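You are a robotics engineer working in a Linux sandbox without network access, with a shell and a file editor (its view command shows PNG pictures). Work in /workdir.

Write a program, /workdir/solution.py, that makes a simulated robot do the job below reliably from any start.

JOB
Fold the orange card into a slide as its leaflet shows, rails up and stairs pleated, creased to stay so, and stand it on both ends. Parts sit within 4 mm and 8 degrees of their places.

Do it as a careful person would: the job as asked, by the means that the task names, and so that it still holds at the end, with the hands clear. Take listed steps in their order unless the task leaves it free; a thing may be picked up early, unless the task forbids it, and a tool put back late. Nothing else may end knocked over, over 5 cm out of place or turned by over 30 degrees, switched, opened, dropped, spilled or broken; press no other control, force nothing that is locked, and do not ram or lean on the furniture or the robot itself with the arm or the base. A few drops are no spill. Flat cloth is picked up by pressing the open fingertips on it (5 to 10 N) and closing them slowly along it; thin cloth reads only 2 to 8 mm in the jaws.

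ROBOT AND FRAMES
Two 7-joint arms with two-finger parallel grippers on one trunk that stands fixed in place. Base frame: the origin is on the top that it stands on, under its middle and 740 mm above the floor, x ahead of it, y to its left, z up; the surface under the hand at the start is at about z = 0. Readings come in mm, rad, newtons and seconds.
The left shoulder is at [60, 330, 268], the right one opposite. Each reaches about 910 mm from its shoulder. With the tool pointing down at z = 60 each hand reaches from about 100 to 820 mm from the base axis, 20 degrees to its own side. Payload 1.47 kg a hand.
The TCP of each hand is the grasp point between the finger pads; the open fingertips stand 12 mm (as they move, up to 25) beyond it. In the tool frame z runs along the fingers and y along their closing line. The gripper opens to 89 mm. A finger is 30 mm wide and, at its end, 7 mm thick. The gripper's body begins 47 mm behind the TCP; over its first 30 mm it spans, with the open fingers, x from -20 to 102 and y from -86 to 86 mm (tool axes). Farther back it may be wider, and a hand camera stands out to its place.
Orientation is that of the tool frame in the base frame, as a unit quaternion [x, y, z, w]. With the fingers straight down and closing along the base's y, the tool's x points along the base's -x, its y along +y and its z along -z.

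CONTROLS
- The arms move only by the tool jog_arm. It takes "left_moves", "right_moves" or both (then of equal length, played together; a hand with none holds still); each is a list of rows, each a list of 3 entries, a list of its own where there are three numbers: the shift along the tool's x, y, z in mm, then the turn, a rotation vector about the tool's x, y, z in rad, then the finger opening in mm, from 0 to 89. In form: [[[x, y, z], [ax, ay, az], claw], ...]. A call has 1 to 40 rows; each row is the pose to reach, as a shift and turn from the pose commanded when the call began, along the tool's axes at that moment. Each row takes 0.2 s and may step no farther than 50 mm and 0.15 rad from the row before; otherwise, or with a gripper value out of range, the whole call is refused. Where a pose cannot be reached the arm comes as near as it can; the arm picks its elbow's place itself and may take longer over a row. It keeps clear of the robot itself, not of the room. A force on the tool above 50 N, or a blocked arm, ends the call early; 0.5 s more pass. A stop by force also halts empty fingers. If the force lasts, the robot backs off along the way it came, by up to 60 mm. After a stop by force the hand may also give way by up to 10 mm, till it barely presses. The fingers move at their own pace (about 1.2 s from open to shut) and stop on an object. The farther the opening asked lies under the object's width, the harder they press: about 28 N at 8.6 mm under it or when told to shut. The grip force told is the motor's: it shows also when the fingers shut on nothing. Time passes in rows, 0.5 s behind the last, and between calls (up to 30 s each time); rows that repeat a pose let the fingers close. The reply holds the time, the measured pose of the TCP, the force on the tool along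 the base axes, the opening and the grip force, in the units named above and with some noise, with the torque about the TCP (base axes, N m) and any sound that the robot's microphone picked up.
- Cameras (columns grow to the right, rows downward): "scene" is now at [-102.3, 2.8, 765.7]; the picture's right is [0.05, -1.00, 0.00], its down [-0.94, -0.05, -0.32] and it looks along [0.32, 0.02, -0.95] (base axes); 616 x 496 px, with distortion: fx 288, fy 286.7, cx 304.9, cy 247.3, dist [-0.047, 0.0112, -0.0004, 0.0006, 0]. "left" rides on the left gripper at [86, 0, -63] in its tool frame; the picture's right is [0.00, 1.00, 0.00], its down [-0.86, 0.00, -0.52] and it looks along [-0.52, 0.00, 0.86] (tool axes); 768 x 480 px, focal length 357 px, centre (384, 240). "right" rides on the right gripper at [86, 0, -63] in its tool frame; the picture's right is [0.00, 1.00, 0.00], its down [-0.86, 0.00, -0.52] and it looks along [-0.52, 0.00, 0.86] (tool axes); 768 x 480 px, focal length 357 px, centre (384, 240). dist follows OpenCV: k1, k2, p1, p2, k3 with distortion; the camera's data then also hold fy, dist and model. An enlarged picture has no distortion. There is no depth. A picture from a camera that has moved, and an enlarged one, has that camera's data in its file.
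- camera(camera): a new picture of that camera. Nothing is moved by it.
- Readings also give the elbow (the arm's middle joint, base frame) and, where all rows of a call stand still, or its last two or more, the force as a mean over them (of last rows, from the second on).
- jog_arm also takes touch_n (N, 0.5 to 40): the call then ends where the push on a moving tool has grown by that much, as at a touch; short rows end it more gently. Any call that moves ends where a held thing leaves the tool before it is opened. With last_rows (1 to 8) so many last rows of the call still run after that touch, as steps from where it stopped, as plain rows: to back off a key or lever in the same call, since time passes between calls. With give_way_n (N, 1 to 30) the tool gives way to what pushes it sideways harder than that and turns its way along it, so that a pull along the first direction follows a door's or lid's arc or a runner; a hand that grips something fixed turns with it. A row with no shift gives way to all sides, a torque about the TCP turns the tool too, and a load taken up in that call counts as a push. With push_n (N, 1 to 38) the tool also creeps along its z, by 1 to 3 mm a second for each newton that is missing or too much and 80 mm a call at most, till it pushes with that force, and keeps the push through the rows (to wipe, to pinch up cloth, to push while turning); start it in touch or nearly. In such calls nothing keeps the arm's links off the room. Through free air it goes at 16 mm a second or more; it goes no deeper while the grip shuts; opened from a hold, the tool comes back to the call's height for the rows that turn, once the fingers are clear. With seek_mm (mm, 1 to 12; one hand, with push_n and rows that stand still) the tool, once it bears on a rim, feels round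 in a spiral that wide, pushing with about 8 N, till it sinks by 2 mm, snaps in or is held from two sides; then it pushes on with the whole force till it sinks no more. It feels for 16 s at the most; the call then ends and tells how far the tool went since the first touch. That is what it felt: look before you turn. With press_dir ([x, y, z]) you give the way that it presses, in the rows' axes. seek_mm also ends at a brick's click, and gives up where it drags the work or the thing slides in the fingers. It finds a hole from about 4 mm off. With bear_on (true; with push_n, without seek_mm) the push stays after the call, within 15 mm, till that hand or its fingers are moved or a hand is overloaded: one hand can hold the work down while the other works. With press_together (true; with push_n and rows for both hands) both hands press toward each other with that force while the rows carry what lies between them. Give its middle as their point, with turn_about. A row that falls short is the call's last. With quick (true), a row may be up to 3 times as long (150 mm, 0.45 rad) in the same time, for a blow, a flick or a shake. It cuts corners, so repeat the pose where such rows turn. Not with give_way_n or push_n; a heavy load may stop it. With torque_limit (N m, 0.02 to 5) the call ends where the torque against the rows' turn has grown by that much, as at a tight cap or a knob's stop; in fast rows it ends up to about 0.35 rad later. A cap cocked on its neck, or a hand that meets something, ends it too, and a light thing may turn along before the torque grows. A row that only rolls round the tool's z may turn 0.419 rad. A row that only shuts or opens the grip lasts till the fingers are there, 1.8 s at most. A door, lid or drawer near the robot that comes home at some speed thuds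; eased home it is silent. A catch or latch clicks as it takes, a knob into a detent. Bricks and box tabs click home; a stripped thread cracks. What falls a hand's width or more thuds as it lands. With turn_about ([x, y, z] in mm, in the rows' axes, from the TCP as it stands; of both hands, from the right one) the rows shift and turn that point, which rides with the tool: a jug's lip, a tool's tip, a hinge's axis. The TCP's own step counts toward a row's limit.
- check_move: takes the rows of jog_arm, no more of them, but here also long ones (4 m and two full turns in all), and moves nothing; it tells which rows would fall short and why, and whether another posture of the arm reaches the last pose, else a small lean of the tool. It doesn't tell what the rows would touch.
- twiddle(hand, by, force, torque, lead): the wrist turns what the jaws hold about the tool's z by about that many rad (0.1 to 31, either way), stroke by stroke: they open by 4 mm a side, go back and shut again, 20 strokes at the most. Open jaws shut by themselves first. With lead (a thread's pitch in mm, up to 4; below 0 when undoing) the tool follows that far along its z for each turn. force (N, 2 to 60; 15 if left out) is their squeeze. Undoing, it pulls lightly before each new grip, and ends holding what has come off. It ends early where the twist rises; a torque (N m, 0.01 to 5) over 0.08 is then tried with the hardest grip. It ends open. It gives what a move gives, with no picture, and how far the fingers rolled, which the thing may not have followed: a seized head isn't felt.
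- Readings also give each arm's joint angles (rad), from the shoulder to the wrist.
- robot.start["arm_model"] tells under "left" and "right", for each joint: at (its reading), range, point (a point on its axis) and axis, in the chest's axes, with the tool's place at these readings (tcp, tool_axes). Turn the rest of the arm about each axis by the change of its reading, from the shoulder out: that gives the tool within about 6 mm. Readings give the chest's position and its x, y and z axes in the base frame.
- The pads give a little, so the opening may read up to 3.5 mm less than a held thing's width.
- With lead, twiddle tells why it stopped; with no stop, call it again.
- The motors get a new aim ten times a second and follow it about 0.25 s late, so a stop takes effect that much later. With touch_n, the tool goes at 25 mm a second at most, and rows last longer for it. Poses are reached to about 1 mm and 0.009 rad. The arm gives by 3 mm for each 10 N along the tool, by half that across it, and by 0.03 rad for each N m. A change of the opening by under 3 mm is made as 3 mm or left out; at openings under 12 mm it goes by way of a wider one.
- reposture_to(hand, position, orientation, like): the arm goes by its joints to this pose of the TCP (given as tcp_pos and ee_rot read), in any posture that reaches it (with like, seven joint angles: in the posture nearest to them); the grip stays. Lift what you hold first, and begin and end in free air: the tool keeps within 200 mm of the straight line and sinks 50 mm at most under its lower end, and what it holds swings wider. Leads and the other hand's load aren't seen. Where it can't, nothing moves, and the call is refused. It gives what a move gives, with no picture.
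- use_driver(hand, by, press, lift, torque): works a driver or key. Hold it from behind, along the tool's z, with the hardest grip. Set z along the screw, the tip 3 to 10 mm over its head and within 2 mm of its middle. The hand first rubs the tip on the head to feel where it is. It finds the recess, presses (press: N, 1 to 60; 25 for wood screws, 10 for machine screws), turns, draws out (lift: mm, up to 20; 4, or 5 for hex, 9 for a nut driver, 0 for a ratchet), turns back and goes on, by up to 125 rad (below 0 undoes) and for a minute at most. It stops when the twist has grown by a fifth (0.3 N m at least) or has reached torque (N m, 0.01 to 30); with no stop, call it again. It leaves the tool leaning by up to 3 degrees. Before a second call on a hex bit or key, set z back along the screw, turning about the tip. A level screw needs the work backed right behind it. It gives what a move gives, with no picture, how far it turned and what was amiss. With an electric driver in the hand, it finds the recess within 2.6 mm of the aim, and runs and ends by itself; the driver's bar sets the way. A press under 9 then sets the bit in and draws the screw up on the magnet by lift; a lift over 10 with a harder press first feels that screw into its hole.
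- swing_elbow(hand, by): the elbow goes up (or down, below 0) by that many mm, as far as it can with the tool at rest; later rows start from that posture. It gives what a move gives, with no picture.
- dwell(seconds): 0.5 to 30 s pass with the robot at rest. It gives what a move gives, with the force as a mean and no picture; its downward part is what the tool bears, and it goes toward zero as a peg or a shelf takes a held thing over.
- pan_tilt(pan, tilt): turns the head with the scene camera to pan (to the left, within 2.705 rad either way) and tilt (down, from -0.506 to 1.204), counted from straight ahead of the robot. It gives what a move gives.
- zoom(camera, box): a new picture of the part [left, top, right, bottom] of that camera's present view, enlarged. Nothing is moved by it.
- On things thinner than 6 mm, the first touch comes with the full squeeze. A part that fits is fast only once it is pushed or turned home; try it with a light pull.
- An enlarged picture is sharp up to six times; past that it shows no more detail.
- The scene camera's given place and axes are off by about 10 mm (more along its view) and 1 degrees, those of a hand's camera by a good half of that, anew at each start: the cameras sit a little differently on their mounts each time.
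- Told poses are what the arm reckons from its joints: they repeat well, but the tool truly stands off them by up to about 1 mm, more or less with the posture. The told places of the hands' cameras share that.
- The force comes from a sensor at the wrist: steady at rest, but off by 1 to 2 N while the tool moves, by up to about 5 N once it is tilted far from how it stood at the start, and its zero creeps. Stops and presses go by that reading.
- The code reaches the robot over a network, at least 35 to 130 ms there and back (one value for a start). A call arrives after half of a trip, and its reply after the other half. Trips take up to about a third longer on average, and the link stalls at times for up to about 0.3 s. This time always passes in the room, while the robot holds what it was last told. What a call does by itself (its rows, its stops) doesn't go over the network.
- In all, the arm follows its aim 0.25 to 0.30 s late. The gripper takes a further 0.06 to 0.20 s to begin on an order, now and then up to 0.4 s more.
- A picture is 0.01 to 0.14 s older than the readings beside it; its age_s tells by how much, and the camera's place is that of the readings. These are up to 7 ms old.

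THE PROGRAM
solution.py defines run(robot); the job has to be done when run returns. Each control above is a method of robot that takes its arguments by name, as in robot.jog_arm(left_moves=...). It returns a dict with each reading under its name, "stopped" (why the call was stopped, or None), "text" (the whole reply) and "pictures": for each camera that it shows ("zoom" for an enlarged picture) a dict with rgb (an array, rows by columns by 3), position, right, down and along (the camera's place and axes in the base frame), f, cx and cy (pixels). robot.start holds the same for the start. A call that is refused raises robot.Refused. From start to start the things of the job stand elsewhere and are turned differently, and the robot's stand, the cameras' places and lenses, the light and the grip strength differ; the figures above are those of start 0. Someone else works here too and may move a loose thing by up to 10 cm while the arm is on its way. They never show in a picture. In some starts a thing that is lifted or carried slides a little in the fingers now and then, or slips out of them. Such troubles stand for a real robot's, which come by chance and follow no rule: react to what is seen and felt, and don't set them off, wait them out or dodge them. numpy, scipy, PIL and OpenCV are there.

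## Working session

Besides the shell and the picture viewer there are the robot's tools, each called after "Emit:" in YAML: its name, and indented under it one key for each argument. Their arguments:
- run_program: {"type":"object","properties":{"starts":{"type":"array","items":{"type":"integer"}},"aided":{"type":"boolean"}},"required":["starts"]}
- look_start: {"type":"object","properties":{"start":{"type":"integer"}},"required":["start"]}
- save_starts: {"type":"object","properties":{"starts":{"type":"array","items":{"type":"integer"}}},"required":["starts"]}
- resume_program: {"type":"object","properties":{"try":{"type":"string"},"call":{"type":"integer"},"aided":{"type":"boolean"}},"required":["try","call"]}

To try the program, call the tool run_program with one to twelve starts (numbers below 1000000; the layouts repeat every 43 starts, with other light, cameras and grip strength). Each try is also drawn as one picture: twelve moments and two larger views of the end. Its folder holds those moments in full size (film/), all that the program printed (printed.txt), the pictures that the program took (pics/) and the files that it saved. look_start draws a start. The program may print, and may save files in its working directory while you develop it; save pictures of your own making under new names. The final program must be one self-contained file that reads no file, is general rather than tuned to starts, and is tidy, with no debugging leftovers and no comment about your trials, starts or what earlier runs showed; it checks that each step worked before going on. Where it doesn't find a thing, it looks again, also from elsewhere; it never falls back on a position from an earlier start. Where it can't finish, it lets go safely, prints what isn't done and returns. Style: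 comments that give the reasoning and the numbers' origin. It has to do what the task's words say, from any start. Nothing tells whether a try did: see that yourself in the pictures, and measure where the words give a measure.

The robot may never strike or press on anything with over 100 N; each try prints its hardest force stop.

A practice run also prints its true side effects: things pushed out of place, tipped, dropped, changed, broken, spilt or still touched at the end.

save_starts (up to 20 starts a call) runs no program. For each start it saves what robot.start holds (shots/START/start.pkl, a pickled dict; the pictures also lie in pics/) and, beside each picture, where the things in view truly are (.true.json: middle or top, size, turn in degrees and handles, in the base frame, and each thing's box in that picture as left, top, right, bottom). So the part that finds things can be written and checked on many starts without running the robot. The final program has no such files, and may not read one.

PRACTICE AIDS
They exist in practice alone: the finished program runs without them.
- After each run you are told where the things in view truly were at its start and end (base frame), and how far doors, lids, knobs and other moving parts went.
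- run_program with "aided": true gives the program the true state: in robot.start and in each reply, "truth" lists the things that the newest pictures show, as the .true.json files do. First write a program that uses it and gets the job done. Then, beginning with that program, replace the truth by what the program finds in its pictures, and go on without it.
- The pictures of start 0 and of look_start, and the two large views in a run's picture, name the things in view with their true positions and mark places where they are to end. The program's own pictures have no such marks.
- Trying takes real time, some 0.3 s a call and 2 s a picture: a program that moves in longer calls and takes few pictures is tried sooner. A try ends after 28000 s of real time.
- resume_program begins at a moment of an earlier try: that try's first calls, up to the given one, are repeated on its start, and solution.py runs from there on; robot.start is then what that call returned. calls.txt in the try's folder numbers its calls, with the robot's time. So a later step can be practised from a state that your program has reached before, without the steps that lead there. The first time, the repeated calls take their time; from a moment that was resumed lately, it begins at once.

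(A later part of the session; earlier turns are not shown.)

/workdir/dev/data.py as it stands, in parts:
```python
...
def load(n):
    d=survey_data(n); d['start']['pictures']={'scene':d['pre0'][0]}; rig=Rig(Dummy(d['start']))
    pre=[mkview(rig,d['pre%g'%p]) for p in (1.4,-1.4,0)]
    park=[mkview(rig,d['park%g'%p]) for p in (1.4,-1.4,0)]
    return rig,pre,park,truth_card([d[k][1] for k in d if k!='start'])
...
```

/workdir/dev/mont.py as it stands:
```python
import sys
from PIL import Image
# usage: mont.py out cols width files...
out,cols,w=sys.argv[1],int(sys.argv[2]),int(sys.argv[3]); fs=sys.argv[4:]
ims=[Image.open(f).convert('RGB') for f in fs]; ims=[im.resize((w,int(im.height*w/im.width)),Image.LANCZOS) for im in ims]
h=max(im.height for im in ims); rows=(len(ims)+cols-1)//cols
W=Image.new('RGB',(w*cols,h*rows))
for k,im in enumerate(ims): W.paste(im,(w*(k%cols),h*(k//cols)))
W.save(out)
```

```bash
cd /workdir && cat src/d_room.py src/e_view.py
```

```text
# ------------------------------------------------------------------------------------------------- room

CELL = 4.
GRID = np.stack(np.meshgrid(np.arange(-800, 800, CELL), np.arange(-900, 900, CELL), [0.], indexing='ij'), -1)[:, :, 0]
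CLUTTER = 280.          # the tallest thing on the table is the leaflet, 265 mm
HOVER = 350.            # a hand that points down clears it with its TCP this high
DEPTH = 800.            # the table from its open edge to the wall
SPACE = 8.              # spacing of the table of distances
# The robot's own stand as upright solids, from side views: two points of the middle line, radius, foot and top.
STAND = [((0, 0), (0, 0), 48, 0, 50), ((0, 0), (0, 0), 30, 0, 90), ((-80, 0), (50, 0), 30, 80, 112)]    # drum and plate
STAND += [((-.27 * (z - 100), 0),) * 2 + (24, z, z + 40) for z in range(100, 660, 40)]                   # leaning mast
for _y in (330, -330):                                                              # each arm's flange, column and plugs
    STAND += [((60, _y), (60, _y), 64, 0, 12), ((60, _y), (60, _y), 50, 0, 230), ((60, _y), (-10, _y), 26, 15, 75)]
HEAD = ((-170, 0), (-130, 0), 60, 690, 850)
# Balls that roughly fill the stand, to tell what it hides from a camera.
STAND_BALLS = np.array([(*(a + s * np.subtract(b, a)), z, r) for a, b, r, foot, top in STAND
                        for s in np.linspace(0, 1, 1 + int(np.linalg.norm(np.subtract(b, a)) / 25))
                        for z in np.arange(foot + 8, top, 25)])


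def cell_of(points):
    return (points[..., :2] - GRID[0, 0, :2]) / CELL


class Room:
    """Where the table is bare, where it ends, and how far any point is from all that must not be touched.

    A cell is bare if any view shows wood there. All else on the table counts as a thing as tall as the leaflet."""

    def __init__(self, views, covered=False):
        """covered marks the cells under the card."""
        # The cells round the stand's feet are hidden by the robot itself.
        feet = np.linalg.norm(GRID, axis=-1) < 130
        for y in (330, -330):
            feet |= np.linalg.norm(GRID - (60, y, 0), axis=-1) < 110
        clear = []
        for view in views:
            wood = ndimage.binary_opening(view.from_above()[0], iterations=2)
            # The leaflet's drawings are as warm as wood, but small.
            labels, _ = ndimage.label(wood)
            clear.append(wood & (np.bincount(labels.ravel()) * CELL ** 2 > 130 ** 2)[labels])
        # So are the door and far furniture, but they do not hang together with the table.
        wood = np.any(clear, 0)
        labels, _ = ndimage.label(wood | feet)
        wood &= labels == np.bincount(labels[wood], minlength=1).argmax()
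        if wood.sum() * CELL ** 2 < 300 ** 2:
            raise Trouble('the table is not to be seen')

        # The robot is mounted at the table's open side, so that is the nearest edge; the wall is at the opposite one.
        hull = cv2.convexHull(GRID[wood][:, :2].astype(np.float32))[:, 0]
        angles = np.radians(np.arange(0, 360, .2))
        normals = np.c_[np.cos(angles), np.sin(angles)]
        extent = (hull @ normals.T).max(0)
        self.outward, self.edge = np.r_[normals[extent.argmin()], 0], extent.min()

        self.bare = wood | feet | ndimage.binary_dilation(covered & np.ones_like(wood), iterations=3)
        blocked = ndimage.binary_opening(~self.bare & (self.beyond_edge(GRID) < -16), iterations=2)
        step = round(SPACE / CELL)
        plan = GRID[::step, ::step, None, :2].astype(np.float32)
        z = np.arange(-120, 1000, SPACE, dtype=np.float32)
        sideways = (CELL * ndimage.distance_transform_edt(~blocked))[::step, ::step, None].astype(np.float32)
        field = np.hypot(sideways, np.maximum(z - CLUTTER, 0))
        field = np.minimum(field, np.maximum(DEPTH - self.edge + plan @ self.outward[:2], 0).astype(np.float32))
        for a, b, radius, foot, top in STAND + [HEAD]:
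            line = np.subtract(b, a)
            along = np.clip((plan - a) @ line / max(line @ line, 1), 0, 1)
            sideways = np.linalg.norm(plan - a - along[..., None] * line, axis=-1).astype(np.float32) - radius
            field = np.minimum(field, np.hypot(np.maximum(sideways, 0), np.maximum(0, np.maximum(foot - z, z - top))))
        self.field, self.corner = field, np.r_[GRID[0, 0, :2], z[0]]

    def beyond_edge(self, points):
        return points @ self.outward - self.edge

    def to_things(self, points):
        """Distance to the things on the table, the wall and the robot's stand."""
        index = ((points - self.corner) / SPACE).reshape(-1, 3).T
        return ndimage.map_coordinates(self.field, index, order=1, mode='nearest').reshape(points.shape[:-1])

    def to_table(self, points):
        return np.hypot(np.maximum(self.beyond_edge(points), 0), np.maximum(points[..., 2], 0))


# ----------------------------------------------------------------------------------------------- seeing

def warmth(rgb):
    """Red over blue, which shadow does not change. By the lamp it is 0.4 to 0.75 for the table's wood; floor,
    leaflet and robot lie 0.45 under that, and the card 0.8 over it."""
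    return np.log((rgb[..., 0] + 6.) / (rgb[..., 2] + 6.))


def wood_warmth(rgb):
    counts, edges = np.histogram(warmth(rgb), 30, (.34, .94))
    return edges[ndimage.uniform_filter1d(counts, 3, mode='constant').argmax()] + .01


class Camera:
    """How a camera truly sits on its mount, as far as the pictures so far tell."""

    def __init__(self, mm, degrees):
        self.offset = np.zeros(6)
        self.cover = np.diag(np.repeat([mm, np.radians(degrees)], 3) ** 2)


class View:
    """One picture without distortion, with the balls that may hide things in it and the hands' poses."""

    def __init__(self, picture, camera, balls, hands, wood):
        self.camera, self.balls, self.hands = camera, balls, hands
        self.told = pose(np.c_[picture['right'], picture['down'], picture['along']], picture['position'])
        self.focal = np.array([picture['f'], picture.get('fy') or picture['f']])
        self.centre = np.array([picture['cx'], picture['cy']]) - .5
        rgb = picture['rgb']
        if picture.get('dist') is not None:
            matrix = np.vstack([np.c_[np.diag(self.focal), self.centre], Z])
            rgb = cv2.undistort(rgb, matrix, np.array(picture['dist'], float))
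        self.rgb = cv2.GaussianBlur(rgb.astype(np.float32), (0, 0), .7)
        self.excess = warmth(self.rgb) - wood
        self.orange = np.clip((self.excess - .25) / .3, 0, 1)

    @property
    def frame(self):
        return self.told @ twist(self.camera.offset)

    def pixels(self, local):
        """Where points given in the camera's own frame show."""
        return self.centre + self.focal * local[..., :2] / np.maximum(local[..., 2:], 1e-3)

    def project(self, points):
        return self.pixels(apply(inv(self.frame), points))

    def inside(self, pixels, border=2):
        return ((pixels > border) & (pixels < np.array(self.excess.shape[::-1]) - 1 - border)).all(-1)

    def hidden(self, points, slack):
        """Whether a ball of the robot, grown by slack, stands between the camera and each point."""
        eye = self.frame[:3, 3]
        offsets, radii = self.balls[:, :3] - eye, self.balls[:, 3] + slack
        far = np.linalg.norm(points - eye, axis=-1, keepdims=True)
        along, squares = (points - eye) / far @ offsets.T, (offsets ** 2).sum(-1)
        housing = squares < (radii + 10) ** 2
        return (~housing & (along > 0) & (along < far + radii / 2) & (squares - along ** 2 < radii ** 2)).any(-1)

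    @staticmethod
    def sample(image, pixels):
        pixels = np.clip(pixels, -10, 10000).astype(np.float32)
        return cv2.remap(image, pixels[..., 0], pixels[..., 1], cv2.INTER_LINEAR, borderMode=cv2.BORDER_REPLICATE)

    def from_above(self):
        """Which cells of the table's plane look like wood, and which orange."""
        pixels = self.project(GRID)
        excess = np.where(self.inside(pixels, 4), self.sample(self.excess, pixels), -1)
        return (excess > -.2) & (excess < .4), excess >= .4


def flat_outline(frame):
    """The cells that the flat card covers."""
    mask = np.zeros(GRID.shape[:2], np.uint8)
    for corners in PANELS:
        cv2.fillConvexPoly(mask, np.int32(16 * cell_of(apply(frame, corners))[:, ::-1]), 1, shift=4)
    return mask > 0


def find_flat_card(view):
    """Slides the flat card's outline over the table at every heading. Gives the best pose and its score (up to 1).

    Orange inside and wood around count for it, and the reverse against it; what is hidden does not count."""
    wood, orange = view.from_above()
    signed = orange.astype(np.float32) - wood
    middle, half = np.round(cell_of(np.zeros(3))).astype(int), 50
    best = (-1., None)
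    for yaw in np.radians(np.arange(0, 360, 3)):
        frame = turn(Z, yaw) @ shift(-CUTS[-1] / 2, 0, THICK / 2)
        inner = flat_outline(frame)[middle[0] - half:middle[0] + half + 1, middle[1] - half:middle[1] + half + 1]
        ring = ndimage.binary_dilation(inner, iterations=4) & ~inner
        score = cv2.filter2D(signed, -1, np.float32(inner / inner.sum() - ring / ring.sum()) / 2)
        cell = np.unravel_index(score.argmax(), score.shape)
        best = max(best, (score[cell], shift(*GRID[cell]) @ frame), key=lambda entry: entry[0])
    return best[1], best[0]


RIM = rim_points(5.)
PRISMS = np.array([np.vstack([corners + Z * THICK / 2, corners - Z * THICK / 2]) for corners in PANELS])


def outline_points(view, panels):
    """The points of the card's rims that make its outline in the view; panels are poses in the camera's frame.

    Gives their panels, their places on the flat card, and the outline's outward direction in the picture."""
    panel, place, along, _ = RIM

    def local(points):
        return apply(panels[panel], points[:, None])[:, 0]

    tangent = view.pixels(local(place + along)) - view.pixels(local(place))
    normal = unit(tangent[:, ::-1] * (1, -1) + 1e-9)
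    # Either side of a rim may be outline, and then it is the edge of that face which lies farther out.
    outer = np.sign(((view.pixels(local(place + Z)) - view.pixels(local(place))) * normal).sum(-1))[:, None] * Z * THICK / 2
    ahead = local(place)[:, 2] > 25
    panel, place, normal = np.tile(panel, 2), np.vstack([place + outer, place - outer]), np.vstack([normal, -normal])
    pixels = view.pixels(local(place))
    drawn = np.zeros(view.excess.shape, np.uint8)
    for corners in apply(panels, PRISMS):
        hull = cv2.convexHull(np.int32(8 * np.clip(view.pixels(corners), -20000, 20000)))
        cv2.fillConvexPoly(drawn, hull, 1, shift=3)
    keep = np.tile(ahead, 2) & view.inside(pixels, 4)
    keep &= ~view.sample(drawn, pixels[:, None] + normal[:, None] * np.array([[2.], [5.]])).any(1)
    keep &= ~view.hidden(apply(view.frame, local(place)), 2.)
    return panel[keep], place[keep], normal[keep]


def find_edges(view, pixels, normal, reach):
    """How far along each normal, within its reach (in pixels), orange ends, and how clearly it does."""
    steps = reach[:, None] * np.linspace(-1.5, 1.5, 49)
    orange = view.sample(view.orange, pixels[:, None] + steps[..., None] * normal[:, None])
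    drop = ndimage.correlate1d(orange, np.repeat([1, 0, -1], [7, 1, 7]) / 7, axis=1, mode='nearest')
    best = (drop * np.exp(-np.linspace(-1.5, 1.5, 49) ** 2 / 2))[:, 8:-8].argmax(1) + 8
    rows = np.arange(len(best))
    found = steps[rows, best]
    # Warmth is no linear measure in a blurred edge. The share of the card's colour in 6 pixels across it is.
    for _ in range(2):
        across = found[:, None] + np.linspace(-3, 3, 13)
        rgb = view.sample(view.rgb, pixels[:, None] + across[..., None] * normal[:, None])
        contrast = rgb[:, 0] - rgb[:, -1]
        share = ((rgb - rgb[:, -1:]) * contrast[:, None]).sum(-1) / ((contrast ** 2).sum(-1, keepdims=True) + 1)
        found = found + np.clip(6 * (share[:, 1:] + share[:, :-1]).mean(1) / 2 - 3, -1.5, 1.5)
    return found, np.clip(2 * drop[rows, best] - .4, 0, 1)


class Card:
    """The card as it is believed to be. frame is the pose of the anchor panel, in the holder's tool frame if any."""

    def __init__(self, frame, folds=FLAT, anchor=CHUTE, holder=None):
        self.frame, self.folds, self.anchor, self.holder = frame, np.array(folds, float), anchor, holder
        self.match, self.doubt = 0., np.full(14, np.inf)

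    def fitted(self, views, sway, bend=0., reach=12.):
        """Fits the card's outline to the views, along with the errors of their cameras' mounts.

        sway (a shift and a turn in the card's axes) and bend (the folds) tell how far off it may be, and reach
        how far in mm its edges are looked for. The result's match is the share of the outline that was found and its
        doubt what is left of sway and bend. learn() keeps what was found out about the cameras."""
        cameras = list(dict.fromkeys(view.camera for view in views))
        slots = {camera: slice(14 + 6 * i, 20 + 6 * i) for i, camera in enumerate(cameras)}
        root = block_diag(np.diag(np.r_[sway, bend * np.ones(8)]), *[np.linalg.cholesky(c.cover) for c in cameras])
        pivot = shift(*PANELS[self.anchor].mean(0))

        def card_at(x):
            change = root @ x
            return Card(self.frame @ pivot @ twist(change[:6]) @ inv(pivot), self.folds + change[6:14], self.anchor, self.holder)

        def panels_at(x):
            card, change = card_at(x), root @ x
            panels = card.frame @ panel_frames(card.folds, card.anchor)
            return [inv(view.frame @ twist(change[slots[view.camera]])) @ view.hands.get(self.holder, np.eye(4)) @ panels
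                    for view in views]

        x, unknown = np.zeros(len(root)), np.flatnonzero(np.diag(root))
        for mm in list(np.geomspace(reach, 1.5, 8)) + [1.5]:
            base, nudged = panels_at(x), [panels_at(x + 1e-3 * np.eye(len(x))[i]) for i in unknown]
            parts = []
            for k, view in enumerate(views):
                panel, place, normal = outline_points(view, base[k])
                if not len(panel):
                    continue
                local = apply(np.array([base[k]] + [panels[k] for panels in nudged])[:, panel], place[:, None])[:, :, 0]
                pixels = view.pixels(local)
                span = np.maximum(3, mm * view.focal[0] / local[0, :, 2])
                found, clear = find_edges(view, pixels[0], normal, span)
                # Neighbours err alike, so a point counts as if it were 1 pixel and 0.6 mm off.
                noise = np.hypot(1, .6 * view.focal[0] / local[0, :, 2])
                parts.append((((pixels[1:] - pixels[0]) * normal).sum(-1).T * 1e3, found, clear, span, noise))
            if not parts:
                return card_at(x)
            rates, found, clear, span, noise = (np.concatenate(column) for column in zip(*parts))
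            step = np.zeros(len(unknown))
            for _ in range(4):
                weight = clear / noise ** 2 / (1 + ((found - rates @ step) / (span / 3)) ** 2)
                stiff = rates.T @ (weight[:, None] * rates) + np.eye(len(unknown))
                step = np.linalg.solve(stiff, rates.T @ (weight * found) - x[unknown])
            x[unknown] += step

        card, cover = card_at(x), root[:, unknown] @ np.linalg.inv(stiff) @ root[:, unknown].T
        card.match = np.mean((clear > .3) & (abs(found - rates @ step) < 1.5 * noise))
        card.doubt = np.sqrt(np.diag(cover)[:14])
        card.mounts = [(camera, camera.offset + (root @ x)[slot], cover[slot, slot]) for camera, slot in slots.items()]
        return card

    def learn(self):
        # The arms' told poses are off by up to 1 mm, by posture, so the mounts are never taken as better known.
        for camera, offset, cover in self.mounts:
            camera.offset, camera.cover = offset, cover + Camera(.5, .1).cover
        return self
```

```bash
cd /workdir && cat src/f_rig.py src/g_plan.py
```

```text
# ----------------------------------------------------------------------------------------------- moving

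MARGIN = 12.            # the least clearance of a planned way; it covers the cameras' error


class Hand:
    def __init__(self, start, side):
        self.side, self.sign, self.arm = side, 1 if side == 'left' else -1, Arm(start, side)
        self.load = np.zeros((0, 4))        # balls of what it holds, in the tool's frame

    def read(self, reply):
        key = self.side + '_'
        self.at = pose(Rotation.from_quat(reply[key + 'ee_rot']).as_matrix(), reply[key + 'tcp_pos'])
        self.q = np.array(reply[key + 'joint angles'])
        self.force = np.array(reply[key + 'ft_force'])
        self.opening = reply[key + 'finger_gap']

    def balls(self):
        return np.column_stack(self.arm.balls(self.q, hand_balls(self.opening)))


class Rig:
    """The robot's controls in terms of poses, with ways that keep clear of the room."""

    def __init__(self, robot):
        self.robot, self.room = robot, None
        self.hands = [Hand(robot.start, side) for side in SIDES]
        # The errors of the cameras' told places are those of the robot's description.
        self.cameras = {'scene': Camera(12, 1.), 'left': Camera(6, .6), 'right': Camera(6, .6)}
        self.wood = wood_warmth(robot.start['pictures']['scene']['rgb'])
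        self.loose = np.zeros((0, 4))       # balls of the card while it lies on the table
        self.random = np.random.default_rng(0)
        self.note(robot.start)
        for hand in self.hands:
            hand.aim, hand.gap = hand.at, min(89., hand.opening)

    def other(self, hand):
        return self.hands[hand is self.hands[0]]

    def note(self, reply):
        for hand in self.hands:
            hand.read(reply)
            if reply.get('stopped'):        # after a stop both arms go on from where they are
                hand.aim = hand.at
        return (reply.get('stopped') or '').split('\n')[0]

    def play(self, hand, poses, gap=None, **options):
        """Plays one row a pose. Gives why it was stopped, or ''."""
        hand.gap = hand.gap if gap is None else float(gap)
        for first in range(0, len(poses), 40):
            batch = poses[first:first + 40]
            steps = [inv(hand.aim) @ goal for goal in batch]
            rows = [[step[:3, 3].tolist(), rotvec(step).tolist(), hand.gap] for step in steps]
            hand.aim = batch[-1]
            stopped = self.note(self.robot.jog_arm(**{hand.side + '_moves': rows}, **options))
            if stopped:
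                return stopped
        return ''

    def go(self, hand, *poses, mm=30., rad=.12, gap=None):
        """Goes straight through the poses and makes sure that the hand got there."""
        stopped = self.play(hand, route([hand.aim, *poses], mm, rad) + [poses[-1]], gap)
        far, wide = apart(hand.at, poses[-1])
        if stopped or far > 5 or wide > .05:
            hand.aim = hand.at
            raise Trouble(f'the {hand.side} hand did not get through: {stopped or f"{far:.0f} mm, {wide:.2f} rad short"}')

    def grip(self, hand, gap):
        # A row that only works the fingers lasts till they are there; the second lets them settle.
        self.play(hand, [hand.aim] * 2, gap)

    def wait(self, seconds):
        self.note(self.robot.dwell(seconds=seconds))

    def settle(self):
        """With both hands free of each other, takes their measured poses as the base of the next rows."""
        self.wait(.5)
        for hand in self.hands:
            hand.aim = hand.at

    def view(self, name):
        picture = self.robot.camera(camera=name)['pictures'][name]
        balls = np.vstack([STAND_BALLS] + [hand.balls() for hand in self.hands])
        return View(picture, self.cameras[name], balls, {hand: hand.at for hand in self.hands}, self.wood)

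    def clearance(self, hand, q, gap, load=None, working=False):
        """The least distance of arm, hand and load from room and robot in each posture of q.

        At work, fingers and load are meant to meet table and card, and the other arm can make way."""
        own = hand_balls(gap)
        centres, radii = hand.arm.balls(q, np.vstack([own, hand.load if load is None else load]))
        links, mate = len(LINK_BALLS), self.other(hand)
        solid = np.r_[UPPER_ARM:links, links + FINGER_BALLS:links + len(own)] if working else np.r_[UPPER_ARM:len(radii)]
        others = mate.balls()[:1] if working else np.vstack([mate.balls(), moved(mate.at, mate.load), self.loose])
        return np.min([(self.room.to_things(centres[..., SHOULDER:, :]) - radii[SHOULDER:]).min(-1),
                       (self.room.to_table(centres[..., solid, :]) - radii[solid]).min(-1),
                       ball_gaps(centres[..., WRIST:, :], radii[WRIST:], centres[..., :UPPER_ARM, :], radii[:UPPER_ARM]),
                       ball_gaps(centres, radii, others[:, :3], others[:, 3])], 0)

    def postures(self, hand, poses, gap, load=None, seeds=24):
        """Postures at the first pose from which the hand can jog through the rest, as (worth, posture), best first."""
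        arm = hand.arm
        q = np.vstack([hand.q, self.random.uniform(.8 * arm.low, .8 * arm.high, (seeds, 7))])
        q, miss = arm.solve(poses[0], q, 30)
        q = q[miss < .5]
        if not len(q):
            return []
        ways, room = arm.track(q, [poses[0]] + route(poses, 40, .15))
        ways, room = ways[:, room > 0], room[room > 0]
        if not len(room):
            return []
        clear = self.clearance(hand, ways, gap, load, working=True).min(0)
        # Clearance counts up to 40 mm and the joints' room up to 0.3 rad; beyond that, a near posture is better.
        worth = np.minimum(clear, 40) + 60 * np.minimum(room, .3) - 1.5 * abs(ways[0] - hand.q).sum(-1)
        return [(worth[i], ways[0, i]) for i in np.argsort(-worth) if clear[i] > MARGIN / 2]

    def joint_way(self, hand, goal):
        """Postures that lead to goal on straight lines of the joints, clear of everything."""
        arm = hand.arm
        ends = self.clearance(hand, np.array([hand.q, goal]), hand.gap)
        needed = min(2 * MARGIN, ends.min() - 3)

        def free(a, b):
            a, b = np.broadcast_arrays(a, b)
            good = np.ones(len(a), bool)
            # A coarse pass weeds out most ways cheaply; the fine one looks every 0.05 rad.
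            for count in (8, int(abs(b - a).max() / .05) + 2):
                if good.any():
                    q = a[good] + np.linspace(0, 1, count)[:, None, None] * (b - a)[good]
                    good[good] = self.clearance(hand, q, hand.gap).min(0) > needed
            return good

        start, goal = hand.q[None], goal[None]
        if free(start, goal)[0]:
            return [goal[0]]
        for spread in (.4, .8, 1.2, 1.8):
            share = self.random.uniform(0, 1, (200, 1))
            via = start + share * (goal - start) + self.random.normal(0, spread, (200, 7))
            via = np.clip(via, arm.low + .2, arm.high - .2)
            outward, inward = via[free(start, via)], via[free(via, goal)]
            pairs = np.array(list(itertools.product(outward[:40], inward[:40]))).reshape(-1, 2, 7)
            length = (np.linalg.norm(pairs[:, 0] - start, axis=1) + np.linalg.norm(pairs[:, 1] - pairs[:, 0], axis=1)
                      + np.linalg.norm(goal - pairs[:, 1], axis=1))
            pairs = pairs[np.argsort(length)[:150]]
            for a, b in pairs[free(pairs[:, 0], pairs[:, 1])] if len(pairs) else []:
                return [a, b, goal[0]]
        return None

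    def travel(self, hand, goals):
        """Takes the arm by its joints to the first of the postures to which there is a way."""
        for goal in goals:
            way = self.joint_way(hand, goal)
            if way is None:
                continue
            try:
                for a, b in zip([hand.q] + way, way):
                    # In pieces of 0.9 rad the tool keeps near a straight line, as reposture_to demands.
                    for q in np.linspace(a, b, int(np.ceil(abs(b - a).max() / .9 - .01)) + 1)[1:]:
                        self.repose(hand, q)
                return
            except self.robot.Refused:
                continue
        raise Trouble(f'the {hand.side} arm finds no clear way')

    def repose(self, hand, q):
        goal = hand.arm.tool(q)
        stopped = self.note(self.robot.reposture_to(
            hand=hand.side, position=goal[:3, 3].tolist(), like=q.tolist(),
            orientation=Rotation.from_matrix(goal[:3, :3]).as_quat().tolist()))
        if stopped:
            raise Trouble(f'the {hand.side} arm was stopped on its way: {stopped}')
        hand.aim = goal

    def reach(self, hand, poses, gap):
        """Brings the hand to the first pose, in a posture from which it can jog through the rest."""
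        options = self.postures(hand, poses, gap, seeds=80)
        self.travel(hand, [q for _, q in options[:6]])
        self.go(hand, poses[0])

    def park(self, hand):
        """Upper arm upright, hand hanging 360 mm out and 430 mm up: clear of the table and of the head's view."""
        outward = np.radians([40, 20, 65, 0, -20])
        q = np.tile([0, -.3, 0, 1.7, 0, 1.74, np.clip(hand.q[6], -2.5, 2.5)], (len(outward), 1))
        q[:, 0] = hand.sign * outward * hand.arm.axes[0, 2]
        clear = self.clearance(hand, q, hand.gap)
        self.travel(hand, q[np.argsort(-np.minimum(clear, 50), kind='stable')])


# ------------------------------------------------------------------------------- planning on the table

STRADDLE = 171.         # here the 30 mm fingers, astride the strip, touch the rails' ends
LANDING = 180.          # they come down 9 mm short of them
WIDE, SNUG = 62., 50.5  # openings round the 48 mm strip: to come down, and to steer it without squeezing it
BITE = 22.              # how deep the chute's foot is pinched
JAWS = 20.              # the opening for that
FLAT_RIM = rim_points(28.)[1]
FLAT_RIM = FLAT_RIM[(abs(FLAT_RIM[:, 1]) > HALF + 1) | (FLAT_RIM[:, 0] < 1)
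                    | (FLAT_RIM[:, 0] > CUTS[1]) & (abs(FLAT_RIM[:, 1]) > HALF - 1) | (FLAT_RIM[:, 0] > CUTS[-1] - 1)]


def astride(x, facing, height=0., gap=SNUG):
    """The tool in the flat card's frame, fingers on both sides of the strip, their tips so high over the table."""
    return shift(x) @ fingers_at(Z * (height - THICK / 2), -Z, facing * X, gap)


def foot_pinch(facing, depth=BITE):
    """The tool in the card's frame, pinching the chute's foot by its faces."""
    return fingers_at(X * depth, X, facing * Y)


def pinch_way(frame, facing):
    return [frame @ foot_pinch(facing, -60), frame @ foot_pinch(facing), shift(z=50) @ frame @ foot_pinch(facing)]


def evolve(worth, low, high, random):
    """Looks for the parameters between low and high of the greatest worth, by breeding from the best of many."""
    trials = random.uniform(low, high, (1500, len(low)))
    for spread in np.geomspace(.15, .01, 9):
        trials = trials[np.argsort(-worth(trials))[:30]]
        offspring = np.repeat(trials, 10, 0) + spread * np.subtract(high, low) * random.normal(size=(300, len(low)))
        trials = np.vstack([trials, np.clip(offspring, low, high)])
    return trials[worth(trials).argmax()]


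def hand_room(room, tools, gap):
    """How clear the gripper is, in each of the poses, of things and of the table."""
    balls = hand_balls(gap)
    centres = apply(tools, balls[:, :3])
    return np.minimum((room.to_things(centres) - balls[:, 3]).min(-1),
                      (room.to_table(centres) - balls[:, 3])[..., FINGER_BALLS:].min(-1))


def stroke_worth(room, hand, frames, tools):
    """Judges strokes (trials, steps) in which the card takes frames and the hand tools; below 0 is no use."""
    card = room.to_things(apply(frames, FLAT_RIM)).min(-1)
    own = np.minimum(hand_room(room, tools, SNUG), hand_room(room, tools[:, :1], WIDE) + 1000 * np.arange(tools.shape[1]))
    # Pointing down, a hand works between 220 and 680 mm from its own base.
    radius = np.linalg.norm(tools[..., :2, 3] - hand.arm.points[0, :2], axis=-1)
    own = np.minimum(own, MARGIN + np.minimum(radius - 220, 680 - radius))
    # The card may start out closer to something than the margin. Its middle has to stay well over the table.
    card_slack = card - np.minimum(card[:, :1] - 2, MARGIN)
    inland = -room.beyond_edge((frames @ shift(STRADDLE))[..., :3, 3]) - 45
    short = np.minimum(0, np.min([card_slack, own - MARGIN, inland], 0).min(-1))
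    return (np.minimum(card, 40).mean(-1) + np.minimum(own, 30).mean(-1) + np.minimum(own, 30).min(-1)) / 3 + 50 * short


def pinch_worth(rig, frames):
    """Roughly how well some hand can get at the chute's foot; below 0 is no use."""
    clear = np.max([hand_room(rig.room, frames @ foot_pinch(facing), JAWS) for facing in (1, -1)], 0)
    wrist = (frames @ shift(-270))[:, :3, 3]
    far = np.array([np.linalg.norm(wrist - hand.arm.points[1], axis=-1) for hand in rig.hands])
    return np.minimum(clear - MARGIN, np.minimum(far - 330, 640 - far).max(0))


def choose_pinch(rig, frame):
    """The hand and the side for its camera with which the chute's foot is best pinched where it is, if any."""
    options = []
    for hand, facing in itertools.product(rig.hands, (1, -1)):
        way = pinch_way(frame, facing)
        if hand_room(rig.room, way[1], JAWS) > MARGIN / 2:
            options += [(worth, hand, facing) for worth, _ in rig.postures(hand, way, JAWS)[:1]]
    return max(options, key=lambda option: option[0], default=None)


def overhang(room, frame):
    """By how much the finger under the chute's foot would clear the table's edge."""
    return room.beyond_edge(apply(frame, np.array([[BITE, 16, 0], [BITE, -16, 0]]))).min(-1)


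class Stroke:
    """The card's frames along one stroke, and the place on it where the fingers are astride."""

    def __init__(self, hand, facing, place, frames):
        self.hand, self.facing, self.place, self.frames = hand, facing, place, frames

    def landing(self, height, frame=None):
        frame = self.frames[0] if frame is None else frame
        return frame @ astride(max(self.place, LANDING), self.facing, height)

    def way(self):
        tools = self.frames @ astride(self.place, self.facing)
        return [self.landing(120), self.landing(0), *tools, shift(z=120) @ tools[-1]]


def plan_shove(rig, frame):
    """A stroke that shoves the card, chute first, till its foot juts over the table's open edge."""
    room, share = rig.room, np.linspace(0, 1, 16)[:, None, None]
    start = np.r_[(frame @ shift(STRADDLE))[:2, 3], heading(frame)]
    inward = start[2] + wrap(np.arctan2(*-room.outward[1::-1]) - start[2])

    def frames_of(trials):
        """A trial is the place along the edge, the slant to it, and two bends of a cubic curve that leads there."""
        slant, yaw = trials[:, 1], inward + trials[:, 1]
        out = room.edge + BITE * np.cos(slant) + 16 * abs(np.sin(slant)) + 22
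        foot = np.outer(out, room.outward) + np.outer(trials[:, 0], np.cross(Z, room.outward))
        goal = np.c_[foot[:, :2] + STRADDLE * np.c_[np.cos(yaw), np.sin(yaw)], yaw]
        way = start + share * (goal - start) + share * (1 - share) * ((1 - share) * trials[:, 2:5] + share * trials[:, 5:])
        return on_table(*way.T, THICK / 2) @ shift(-STRADDLE)

    options = []
    for hand, facing in itertools.product(rig.hands, (1, -1)):
        def worth(trials):
            frames = frames_of(trials)
            tools = frames @ astride(STRADDLE, facing)
            steps = np.diff(tools[..., :3, 3], axis=1)
            backward = np.maximum(0, (steps * frames[:, 1:, :3, 0]).sum(-1)).sum(-1)    # nothing would pull the card along
            tools[:, 0] = frame @ astride(LANDING, facing)
            effort = np.linalg.norm(steps, axis=-1).sum(-1) / 100 + abs(wrap(np.diff(heading(frames)))).sum(-1)
            pinch = pinch_worth(rig, frames[:, -1])
            return (stroke_worth(room, hand, frames, tools) - effort - 5 * np.maximum(backward - 2, 0)
                    + np.minimum(pinch / 5, 4) + 50 * np.minimum(pinch, 0))

        limits = np.array([700, 1.] + [600, 600, 3] * 2)
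        best = evolve(worth, -limits, limits, rig.random)[None]
        options.append((worth(best)[0], Stroke(hand, facing, STRADDLE, frames_of(best)[0])))
    for worth, stroke in sorted(options, key=lambda option: -option[0]):
        if worth > 0 and rig.postures(stroke.hand, stroke.way(), SNUG) and choose_pinch(rig, stroke.frames[-1]):
            return stroke
    return None


def plan_nudge(rig, frame):
    """A stroke, astride the stairs, that swings the card sideways till there is room for a hand at the platform."""
    share = np.linspace(0, 1, 9)

    def frames_of(trials):
        """A trial is the place of the fingers, how far they go across the strip, and how far they turn."""
        place, across, spin = trials.T[:, :, None]
        chord = across * share * np.sinc(spin * share / 2 / np.pi)
        arc = on_table(-chord * np.sin(spin * share / 2), chord * np.cos(spin * share / 2), spin * share)
        return frame @ shift(place) @ arc @ shift(-place)

    options = []
    for hand, facing in itertools.product(rig.hands, (1, -1)):
        def worth(trials):
            frames = frames_of(trials)
            gained = np.max([hand_room(rig.room, frames[:, -1] @ astride(LANDING, side), WIDE) for side in (1, -1)], 0)
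            return (stroke_worth(rig.room, hand, frames, frames @ astride(trials[:, :1], facing))
                    + np.minimum(gained, 35) - MARGIN - trials[:, 0] / 100 - abs(trials[:, 1]) / 50)

        best = evolve(worth, [LANDING + 5, -200, -1.], [CUTS[-1] - 18, 200, 1.], rig.random)[None]
        options.append((worth(best)[0], Stroke(hand, facing, best[0, 0], frames_of(best)[0])))
    usable = [stroke for worth, stroke in sorted(options, key=lambda option: -option[0])
              if worth > 0 and rig.postures(stroke.hand, stroke.way(), SNUG)]
    return next((stroke for stroke in usable if plan_shove(rig, stroke.frames[-1])), usable[0] if usable else None)
```

```bash
cd /workdir && cat dev/data.py dev/t_plan.py dev/mk2.sh; cat dev/e18.py; cat dev/e13.py
```

```text
import sys,glob,pickle,time,json,os
sys.path.insert(0,'/workdir')
import numpy as np
from PIL import Image
_src=''.join(open(f).read() for f in sorted(glob.glob('/workdir/src/[a-z]_*.py')))
open('/tmp/sol_%d.py'%os.getpid(),'w').write(_src)
exec(compile(_src,'/tmp/sol_%d.py'%os.getpid(),'exec'))
np.set_printoptions(precision=2,suppress=True,linewidth=170)
LAY=[n for n in range(32) if n!=5]
class Dummy:
    class Refused(Exception): pass
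    def __init__(s,start): s.start=start
def survey_data(n):
    return pickle.load(open(glob.glob('/workdir/runs/03[2-5]_start%d/survey.pkl'%n)[0],'rb'))
def truth_card(truths,z=.9):
    """flat card's frame from truth lists"""
    mids={'orange card slide':(80,0),'platform':(182,0),'top riser':(218,0),'upper tread':(246,0),'middle riser':(274,0),'lower tread':(302,0),'bottom riser':(330,0)}
    U=[];P=[];yaw=None
    for t in truths:
        for th in (t['things'] if isinstance(t,dict) else t or []):
            k=th['name'].replace('orange card slide ','')
            if k in mids:
                U.append(mids[k][0]); P.append(th['centre'][:2])
                if 'yaw' in th and k=='orange card slide': yaw=np.radians(th['yaw'])
    if not U: return None
    U=np.array(U,float);P=np.array(P)
    if np.ptp(U)>150: d=np.polyfit(U,P,1)[0]; yaw=np.arctan2(d[1],d[0])
    if yaw is None: return None
    o=(P-np.outer(U,[np.cos(yaw),np.sin(yaw)])).mean(0)
    return on_table(*o,yaw,z)
def mkview(rig,entry,name='scene'):
    pic,truth,read=entry
    for h in rig.hands: h.read(read); h.aim=h.at
    return View(pic,rig.cameras[name],np.vstack([STAND_BALLS]+[h.balls() for h in rig.hands]),{h:h.at for h in rig.hands},rig.wood)
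def load(n):
    d=survey_data(n); d['start']['pictures']={'scene':d['pre0'][0]}; rig=Rig(Dummy(d['start']))
    pre=[mkview(rig,d['pre%g'%p]) for p in (1.4,-1.4,0)]
    park=[mkview(rig,d['park%g'%p]) for p in (1.4,-1.4,0)]
    return rig,pre,park,truth_card([d[k][1] for k in d if k!='start'])
def mapimg(room,cards=(),pts=(),box=(-450,750,-700,700),scale=1):
    im=np.zeros(GRID.shape[:2]+(3,),np.uint8); im[room.bare]=(200,170,120); im[~room.bare]=(60,60,60); im[room.beyond_edge(GRID)>0]=(120,140,170)
    im[room.to_things(GRID+[0,0,30])<.5]=(20,20,20); im[(room.to_things(GRID+[0,0,90])<.5)&(room.to_things(GRID+[0,0,30])>=.5)]=(110,110,110)
    for f,c in cards: im[flat_outline(f)]=c
    for p,c in pts:
        i,j=np.int32(cell_of(np.array(p))); im[i-1:i+2,j-1:j+2]=c
    a=np.int32(cell_of(np.array([box[0],box[2]])));b=np.int32(cell_of(np.array([box[1],box[3]])))
    return np.ascontiguousarray(im[a[0]:b[0],a[1]:b[1]][::-1,::-1])
def sheet(ims,cols,out,labels=None):
    h,w=ims[0].shape[:2]; rows=-(-len(ims)//cols); W=np.zeros((h*rows,w*cols,3),np.uint8)
    for k,im in enumerate(ims):
        im=np.ascontiguousarray(im)
        if labels: cv2.putText(im,str(labels[k]),(4,16),0,.55,(255,255,0),2)
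        W[h*(k//cols):h*(k//cols)+im.shape[0],w*(k%cols):w*(k%cols)+im.shape[1]]=im
    Image.fromarray(W).save(out)

def overlay(view,card,box=None,k=1):
    im=cv2.resize(view.rgb.astype(np.uint8),None,fx=k,fy=k,interpolation=cv2.INTER_CUBIC)
    P=inv(view.frame)@view.hands.get(card.holder,np.eye(4))@card.frame@panel_frames(card.folds,card.anchor)
    panel,place,normal=outline_points(view,P)
    if len(panel):
        for p in view.pixels(apply(P[panel],place[:,None])[:,0]): cv2.circle(im,tuple(np.int32(np.round(k*(p+.5)-.5)).tolist()),1,(0,255,0),-1)
    return im if box is None else im[int(box[1]*k):int(box[3]*k),int(box[0]*k):int(box[2]*k)]

def ready(n):
    rig,pre,park,C=load(n)
    c=Card(find_flat_card(park[-1])[0]).fitted(park,[12,12,.3,.002,.002,.05],reach=20).learn()
    rig.room=Room(pre+park,flat_outline(c.frame)); return rig,c
exec(open('/workdir/dev/data.py').read())
ims=[]; L=[int(a) for a in sys.argv[2:]] or LAY
for n in L:
    rig,c=ready(n); t=time.time(); F=c.frame; cards=[(F,(255,120,0))]; pts=[]; txt=''
    for k in range(3):
        s=plan_shove(rig,F); kind='shove'
        if not s: s=plan_nudge(rig,F); kind='nudge'
        if not s: txt+=' NONE'; break
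        F=s.frames[-1]; cards.append((F,(255,255,0) if kind=='shove' else (0,255,0))); W=np.array(s.way()); pts+=[(p,(255,0,0) if s.hand.sign>0 else (0,0,255)) for p in W[:,:3,3]]
        txt+=' %s %s %d u%.0f hand %.0f card %.0f post %.0f;'%(kind,s.hand.side,s.facing,s.place,hand_room(rig.room,W,SNUG).min(),rig.room.to_things(apply(s.frames,FLAT_RIM)).min(),max([0]+[w for w,_ in rig.postures(s.hand,s.way(),SNUG)]))
        if kind=='shove':
            p=choose_pinch(rig,F); txt+=' pinch %s'%(p and (round(p[0]),p[1].side,p[2]),); break
    print(n,txt,'t %.0f'%(time.time()-t),flush=True)
    ims.append(mapimg(rig.room,cards,pts,box=(-300,600,-560,560)))
sheet(ims,6,sys.argv[1],L)
#!/bin/bash
cd /workdir; cat src/[a-z]_*.py "$@" > solution.py; python3 -m py_compile solution.py && echo built $(wc -l < solution.py)
def pts(q):
    th=np.radians(np.cumsum(q)); return np.vstack([[0,0],np.cumsum(np.c_[np.cos(th),np.sin(th)]*28,0)])
def run(robot):
    b = Bot(robot); A,B='left','right'; b.gap[B]=0
    gp=tool([176.5-204,-(24-14+tipz(2)),0],[0,1,0],[1,0,0]); P=b.cmd[B]@inv(gp)
    def G(q,d,dd=0,dep=14):
        p=pts(q)[len(q)-1]
        return P@shift([p[0],0,p[1]])@about([0,0,0],[0,1,0],np.radians(-sum(q)))@tool([d+15,24-dep+dd+tipz(2),0],[0,-1,0],[1,0,0])
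    def st(tag):
        a=ang(b,(B,'scene')); q=[a.get(n) for n in NAMES]; print(tag,q,'F',b.force(A),b.last['left_finger_gap'],b.last['right_finger_gap'],(b.last['stopped'] or '')[:60]); return q[1:]
    q=st('start')
    for k,(d,tos,back) in ((3,(19,[(-120,120,-125,0),(-140,130,-100,0),(-140,130,-100,15),(-140,130,-100,30),(-140,130,-100,60),(-140,130,-100,100),(-140,130,-100,140),(-140,130,-100,155)],(-86,94,-86,94))),
                           (4,(15,[(-130,130,-130,130,0),(-140,125,-140,125,0),(-140,125,-140,125,-15),(-140,125,-140,125,-30),(-140,125,-140,125,-60),(-140,125,-140,125,-100),(-140,125,-140,125,-130),(-140,125,-140,125,-143)],(-88,96,-88,96,-88)))):
        now=np.array(q[:k+1])
        b.go(A,G(now,d,40),14); b.go(A,G(now,d),mm=15); b.grip(A,0); still(b,A,2); st('k%d grip'%k)
        def to(t):
            t=np.array(t,float); n=int(max(1,np.ceil(abs(t-now).max()/4),np.ceil(abs((t-now).sum())/5)))
            b.play({A:[(G(now+(t-now)*min(1,(i+1)/n),d),0) for i in range(n+2)]}); now[:]=t
        for t in tos: to(t); st('k%d %s'%(k,t))
        b.note(robot.dwell(seconds=12)); savepic('top%d'%k,b.pic(A)); savepic('topB%d'%k,b.pic(B)); st('held')
        to(back); st('back'); b.grip(A,14); b.go(A,G(now,d,40),mm=10); q=st('free'); savepic('free%d'%k,b.pic(A)); savepic('freeB%d'%k,b.pic(B))
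def run(robot):
    b = Bot(robot); A,B='left','right'; b.gap[A]=0
    for h in SIDES: ARMS[h]=Arm(MODEL,h)
    b.go(A,shift([-110,-50,-50])@b.cmd[A]); ga=GA.copy(); K=b.cmd[A]@inv(ga); uB=44
    for s in (1,-1):
        if s<0:
            K0=K; f=lambda a:K0@about([0,0,0],[1,0,0],np.radians(a))
            b.play({A:[(T@ga,0) for T in arc(f,0,-180,8)]}); K=f(-180)
        G=lambda dd,g,w=0: tool([uB,s*(24+dd+tipz(g)),w],[0,-s,0],[1,0,0])
        b.grip(B,20)
        if s>0: settle2(b,B,[[K@G(70,20),K@G(-10,2)]])
        b.go(B,K@G(70,20)); b.go(B,K@G(7,2),mm=15); b.grip(B,0); still(b,B,2); rep(b,'pinched')
        b.grip(A,8); ga=shift([0,-s*3.5,0])@GA; b.go(A,K@ga,mm=3); still(b,A,2); b.grip(A,0); still(b,A,2); b.show('regrip')
        K0=K; f=lambda a:K0@about([0,s*24,0],[s,0,0],-np.radians(a))
        b.play({A:[(T@ga,0) for T in arc(f,0,118,6)]+[(f(118)@ga,0)]*2}); rep(b,'118')
        b.play({A:[(T@ga,0) for T in arc(f,118,66,6)]}); b.grip(B,12); b.go(B,K@G(60,12),mm=15); rep(b,'free')
        b.play({A:[(T@ga,0) for T in arc(f,66,0,8)]})
        h=11.5; g=h+2.4; w=h-g/2
        b.go(B,K@G(25,g,w),g); b.go(B,K@G(12,g,w),mm=6); b.go(B,K@G(-9,g,w),mm=2); still(b,B,2); rep(b,'pushed'); b.show('p')
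        b.play({B:[(K@G(-9,g,w-1),0)]*8}); rep(b,'V'); b.show('v'); savepic('V%d'%s,b.pic(B))
        b.note(robot.dwell(seconds=12)); b.play({B:[(K@G(-9,g,w),g)]*4}); b.go(B,K@G(12,g,w),mm=3); b.go(B,K@G(70,g,w)); rep(b,'done')
        print(b.truth()['orange card slide'], K@np.array([80,0,0,1]))
```

```bash
cd /workdir && python3 - <<'E'
import json,glob
f=glob.glob('shots/26/pics/*scene.true.json')+glob.glob('shots/26/*scene.true.json')
d=json.load(open(f[0]))
for t in (d['things'] if isinstance(d,dict) else d):
    print(json.dumps(t)[:420])
print({k:v for k,v in d.items() if k!='things'} if isinstance(d,dict) else '')
E
ls runs | head -50; ls *.png dev/*.png /tmp/*.png 2>/dev/null | head -60
```

```text
{"name": "orange card slide", "centre": [141.0, 19.0, 1.0], "size": [160.0, 48.0, 2.0], "yaw": -116.0, "tilt": 0, "foot_top_z": [0.0, 2.0], "box": [245, 278, 310, 315]}
{"name": "orange card slide far rail", "centre": [170.0, 4.0, 1.0], "moves": "turns", "axis": [-0.44, -0.9, 0.0], "pivot": [163.0, 9.0, 1.0], "now": 0.0, "shut_open": [92.0, 0.0], "box": [253, 274, 308, 296]}
{"name": "orange card slide platform", "centre": [97.0, -73.0, 1.0], "moves": "turns", "axis": [-0.9, 0.44, 0.0], "pivot": [106.0, -53.0, 1.0], "now": -0.0, "shut_open": [-42.0, 0.0], "box": [304, 297, 326, 321]}
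{"name": "orange card slide near rail", "centre": [111.0, 32.0, 1.0], "moves": "turns", "axis": [0.44, 0.9, 0.0], "pivot": [120.0, 30.0, 1.0], "now": 0.0, "shut_open": [92.0, 0.0], "box": [245, 295, 302, 318]}
{"name": "orange card slide top riser", "centre": [81.0, -106.0, 1.0], "moves": "turns", "axis": [-0.9, 0.44, 0.0], "pivot": [87.0, -93.0, 1.0], "now": -0.0, "shut_open": [-94.0, 0.0], "box": [321, 302, 337, 324]}
{"name": "orange card slide upper tread", "centre": [69.0, -131.0, 1.0], "moves": "turns", "axis": [-0.9, 0.44, 0.0], "pivot": [75.0, -118.0, 1.0], "now": -0.0, "shut_open": [94.0, 0.0], "box": [332, 307, 347, 328]}
{'time_s': 0.0}
001_start0
004_start0
005_start0
006_start0
007_start0
008_start0
009_start0
010_start0
011_start0
012_start0
013_start0
014_start26
015_start26
016_start26
017_start26
018_start26
019_start26
020_start26
021_start26
022_start26
023_start112
023_start155
023_start69
024_start69
025_start26
026_start26
027_start26
028_start26
029_start26
030_start26
031_start26
032_start0
032_start4
032_start9
033_start1
033_start10
033_start11
033_start12
033_start13
033_start14
033_start15
033_start2
033_start3
033_start6
033_start7
033_start8
034_start16
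034_start17
034_start18
034_start19
/tmp/a.png
/tmp/b.png
/tmp/m.png
/tmp/m1.png
/tmp/m2.png
/tmp/m3.png
/tmp/top0.png
/tmp/top1.png
```

```bash
cd /workdir && ls runs/00[4-9]_start0/pics runs/01[0-3]_start0/pics | head -80; ls shots/0/pics
```

```text
runs/004_start0/pics:
000_left.json
000_left.png
000_right.json
000_right.png
000_scene.json
000_scene.png
005_scene.json
005_scene.png
006_left.json
006_left.png
007_right.json
007_right.png
011_scene.json
011_scene.png
012_left.json
012_left.png
017_scene.json
017_scene.png
018_left.json
018_left.png
019_right.json
019_right.png

runs/005_start0/pics:
000_left.json
000_left.png
000_right.json
000_right.png
000_scene.json
000_scene.png

runs/006_start0/pics:
000_left.json
000_left.png
000_right.json
000_right.png
000_scene.json
000_scene.png
005_scene.json
005_scene.png
007_zoom.json
007_zoom.png
008_zoom.json
008_zoom.png
011_zoom.json
011_zoom.png
012_zoom.json
012_zoom.png
014_zoom.json
014_zoom.png
015_zoom.json
015_zoom.png
019_left.json
019_left.png
020_zoom.json
020_zoom.png
024_left.json
024_left.png
027_left.json
027_left.png

runs/007_start0/pics:
000_left.json
000_left.png
000_right.json
000_right.png
000_scene.json
000_scene.png
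035_right.json
035_right.png
039_left.json
039_left.png

runs/008_start0/pics:
043_zoom.json
043_zoom.png
047_zoom.json
047_zoom.png
049_zoom.json
000_left.json
000_left.png
000_left.true.json
000_right.json
000_right.png
000_right.true.json
000_scene.json
000_scene.png
000_scene.true.json
```

```bash
cd /workdir && python3 dev/mont.py /tmp/m.png 3 500 runs/006_start0/pics/0{07,08,11,12,14,15}_zoom.png
```

```text
(no output)
```

View /tmp/m.png

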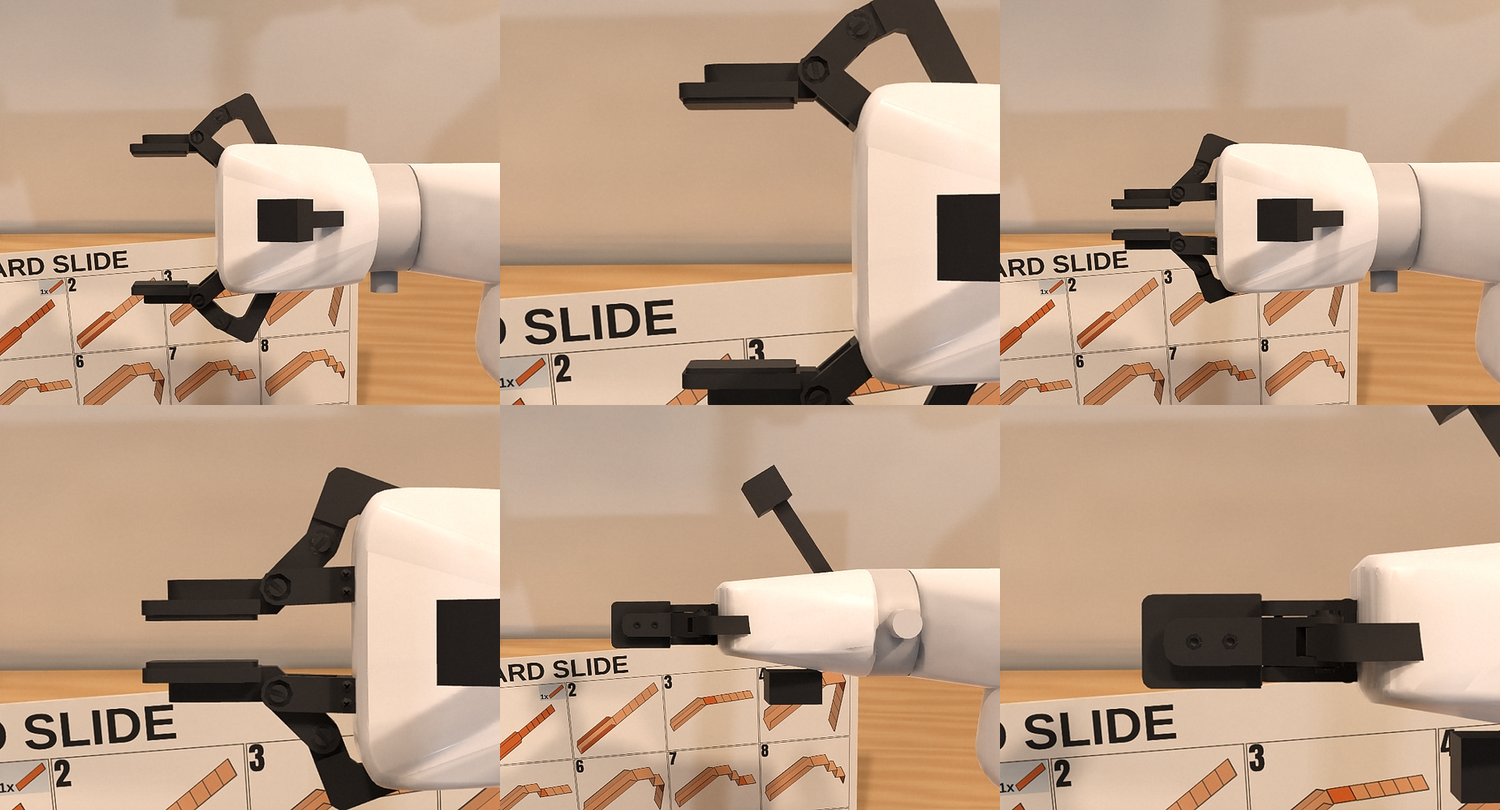

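```bash
cd /workdir && python3 dev/mont.py /tmp/m.png 3 400 runs/004_start0/pics/0{06_left,07_right,12_left,18_left,19_right}.png runs/008_start0/pics/043_zoom.png; ls runs/008_start0/pics runs/009_start0/pics | grep png; ls runs/00[4-9]_start0/*.png | head -30
```

```text
043_zoom.png
047_zoom.png
049_zoom.png
051_zoom.png
053_zoom.png
056_zoom.png
058_zoom.png
061_zoom.png
042_left.png
045_zoom.png
047_zoom.png
050_zoom.png
052_zoom.png
054_zoom.png
057_zoom.png
059_zoom.png
061_zoom.png
064_zoom.png
065_left.png
068_zoom.png
070_zoom.png
073_zoom.png
075_zoom.png
077_zoom.png
079_zoom.png
082_zoom.png
084_zoom.png
087_zoom.png
runs/004_start0/film.png
runs/005_start0/film.png
runs/006_start0/card.png
runs/006_start0/card_z.png
runs/006_start0/film.png
runs/006_start0/post.png
runs/006_start0/post0.png
runs/006_start0/x14.png
runs/006_start0/x14_tip.png
runs/006_start0/xopen.png
runs/006_start0/xopen_tip.png
runs/006_start0/y14.png
runs/006_start0/y14_tip.png
runs/007_start0/film.png
runs/007_start0/look.png
runs/007_start0/own.png
runs/008_start0/film.png
runs/008_start0/s00.png
runs/008_start0/s01.png
runs/008_start0/s02.png
runs/008_start0/s03.png
runs/008_start0/s04.png
runs/008_start0/s05.png
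runs/008_start0/s06.png
runs/008_start0/s07.png
runs/009_start0/film.png
runs/009_start0/s00.png
runs/009_start0/s01.png
runs/009_start0/s02.png
runs/009_start0/s03.png
```

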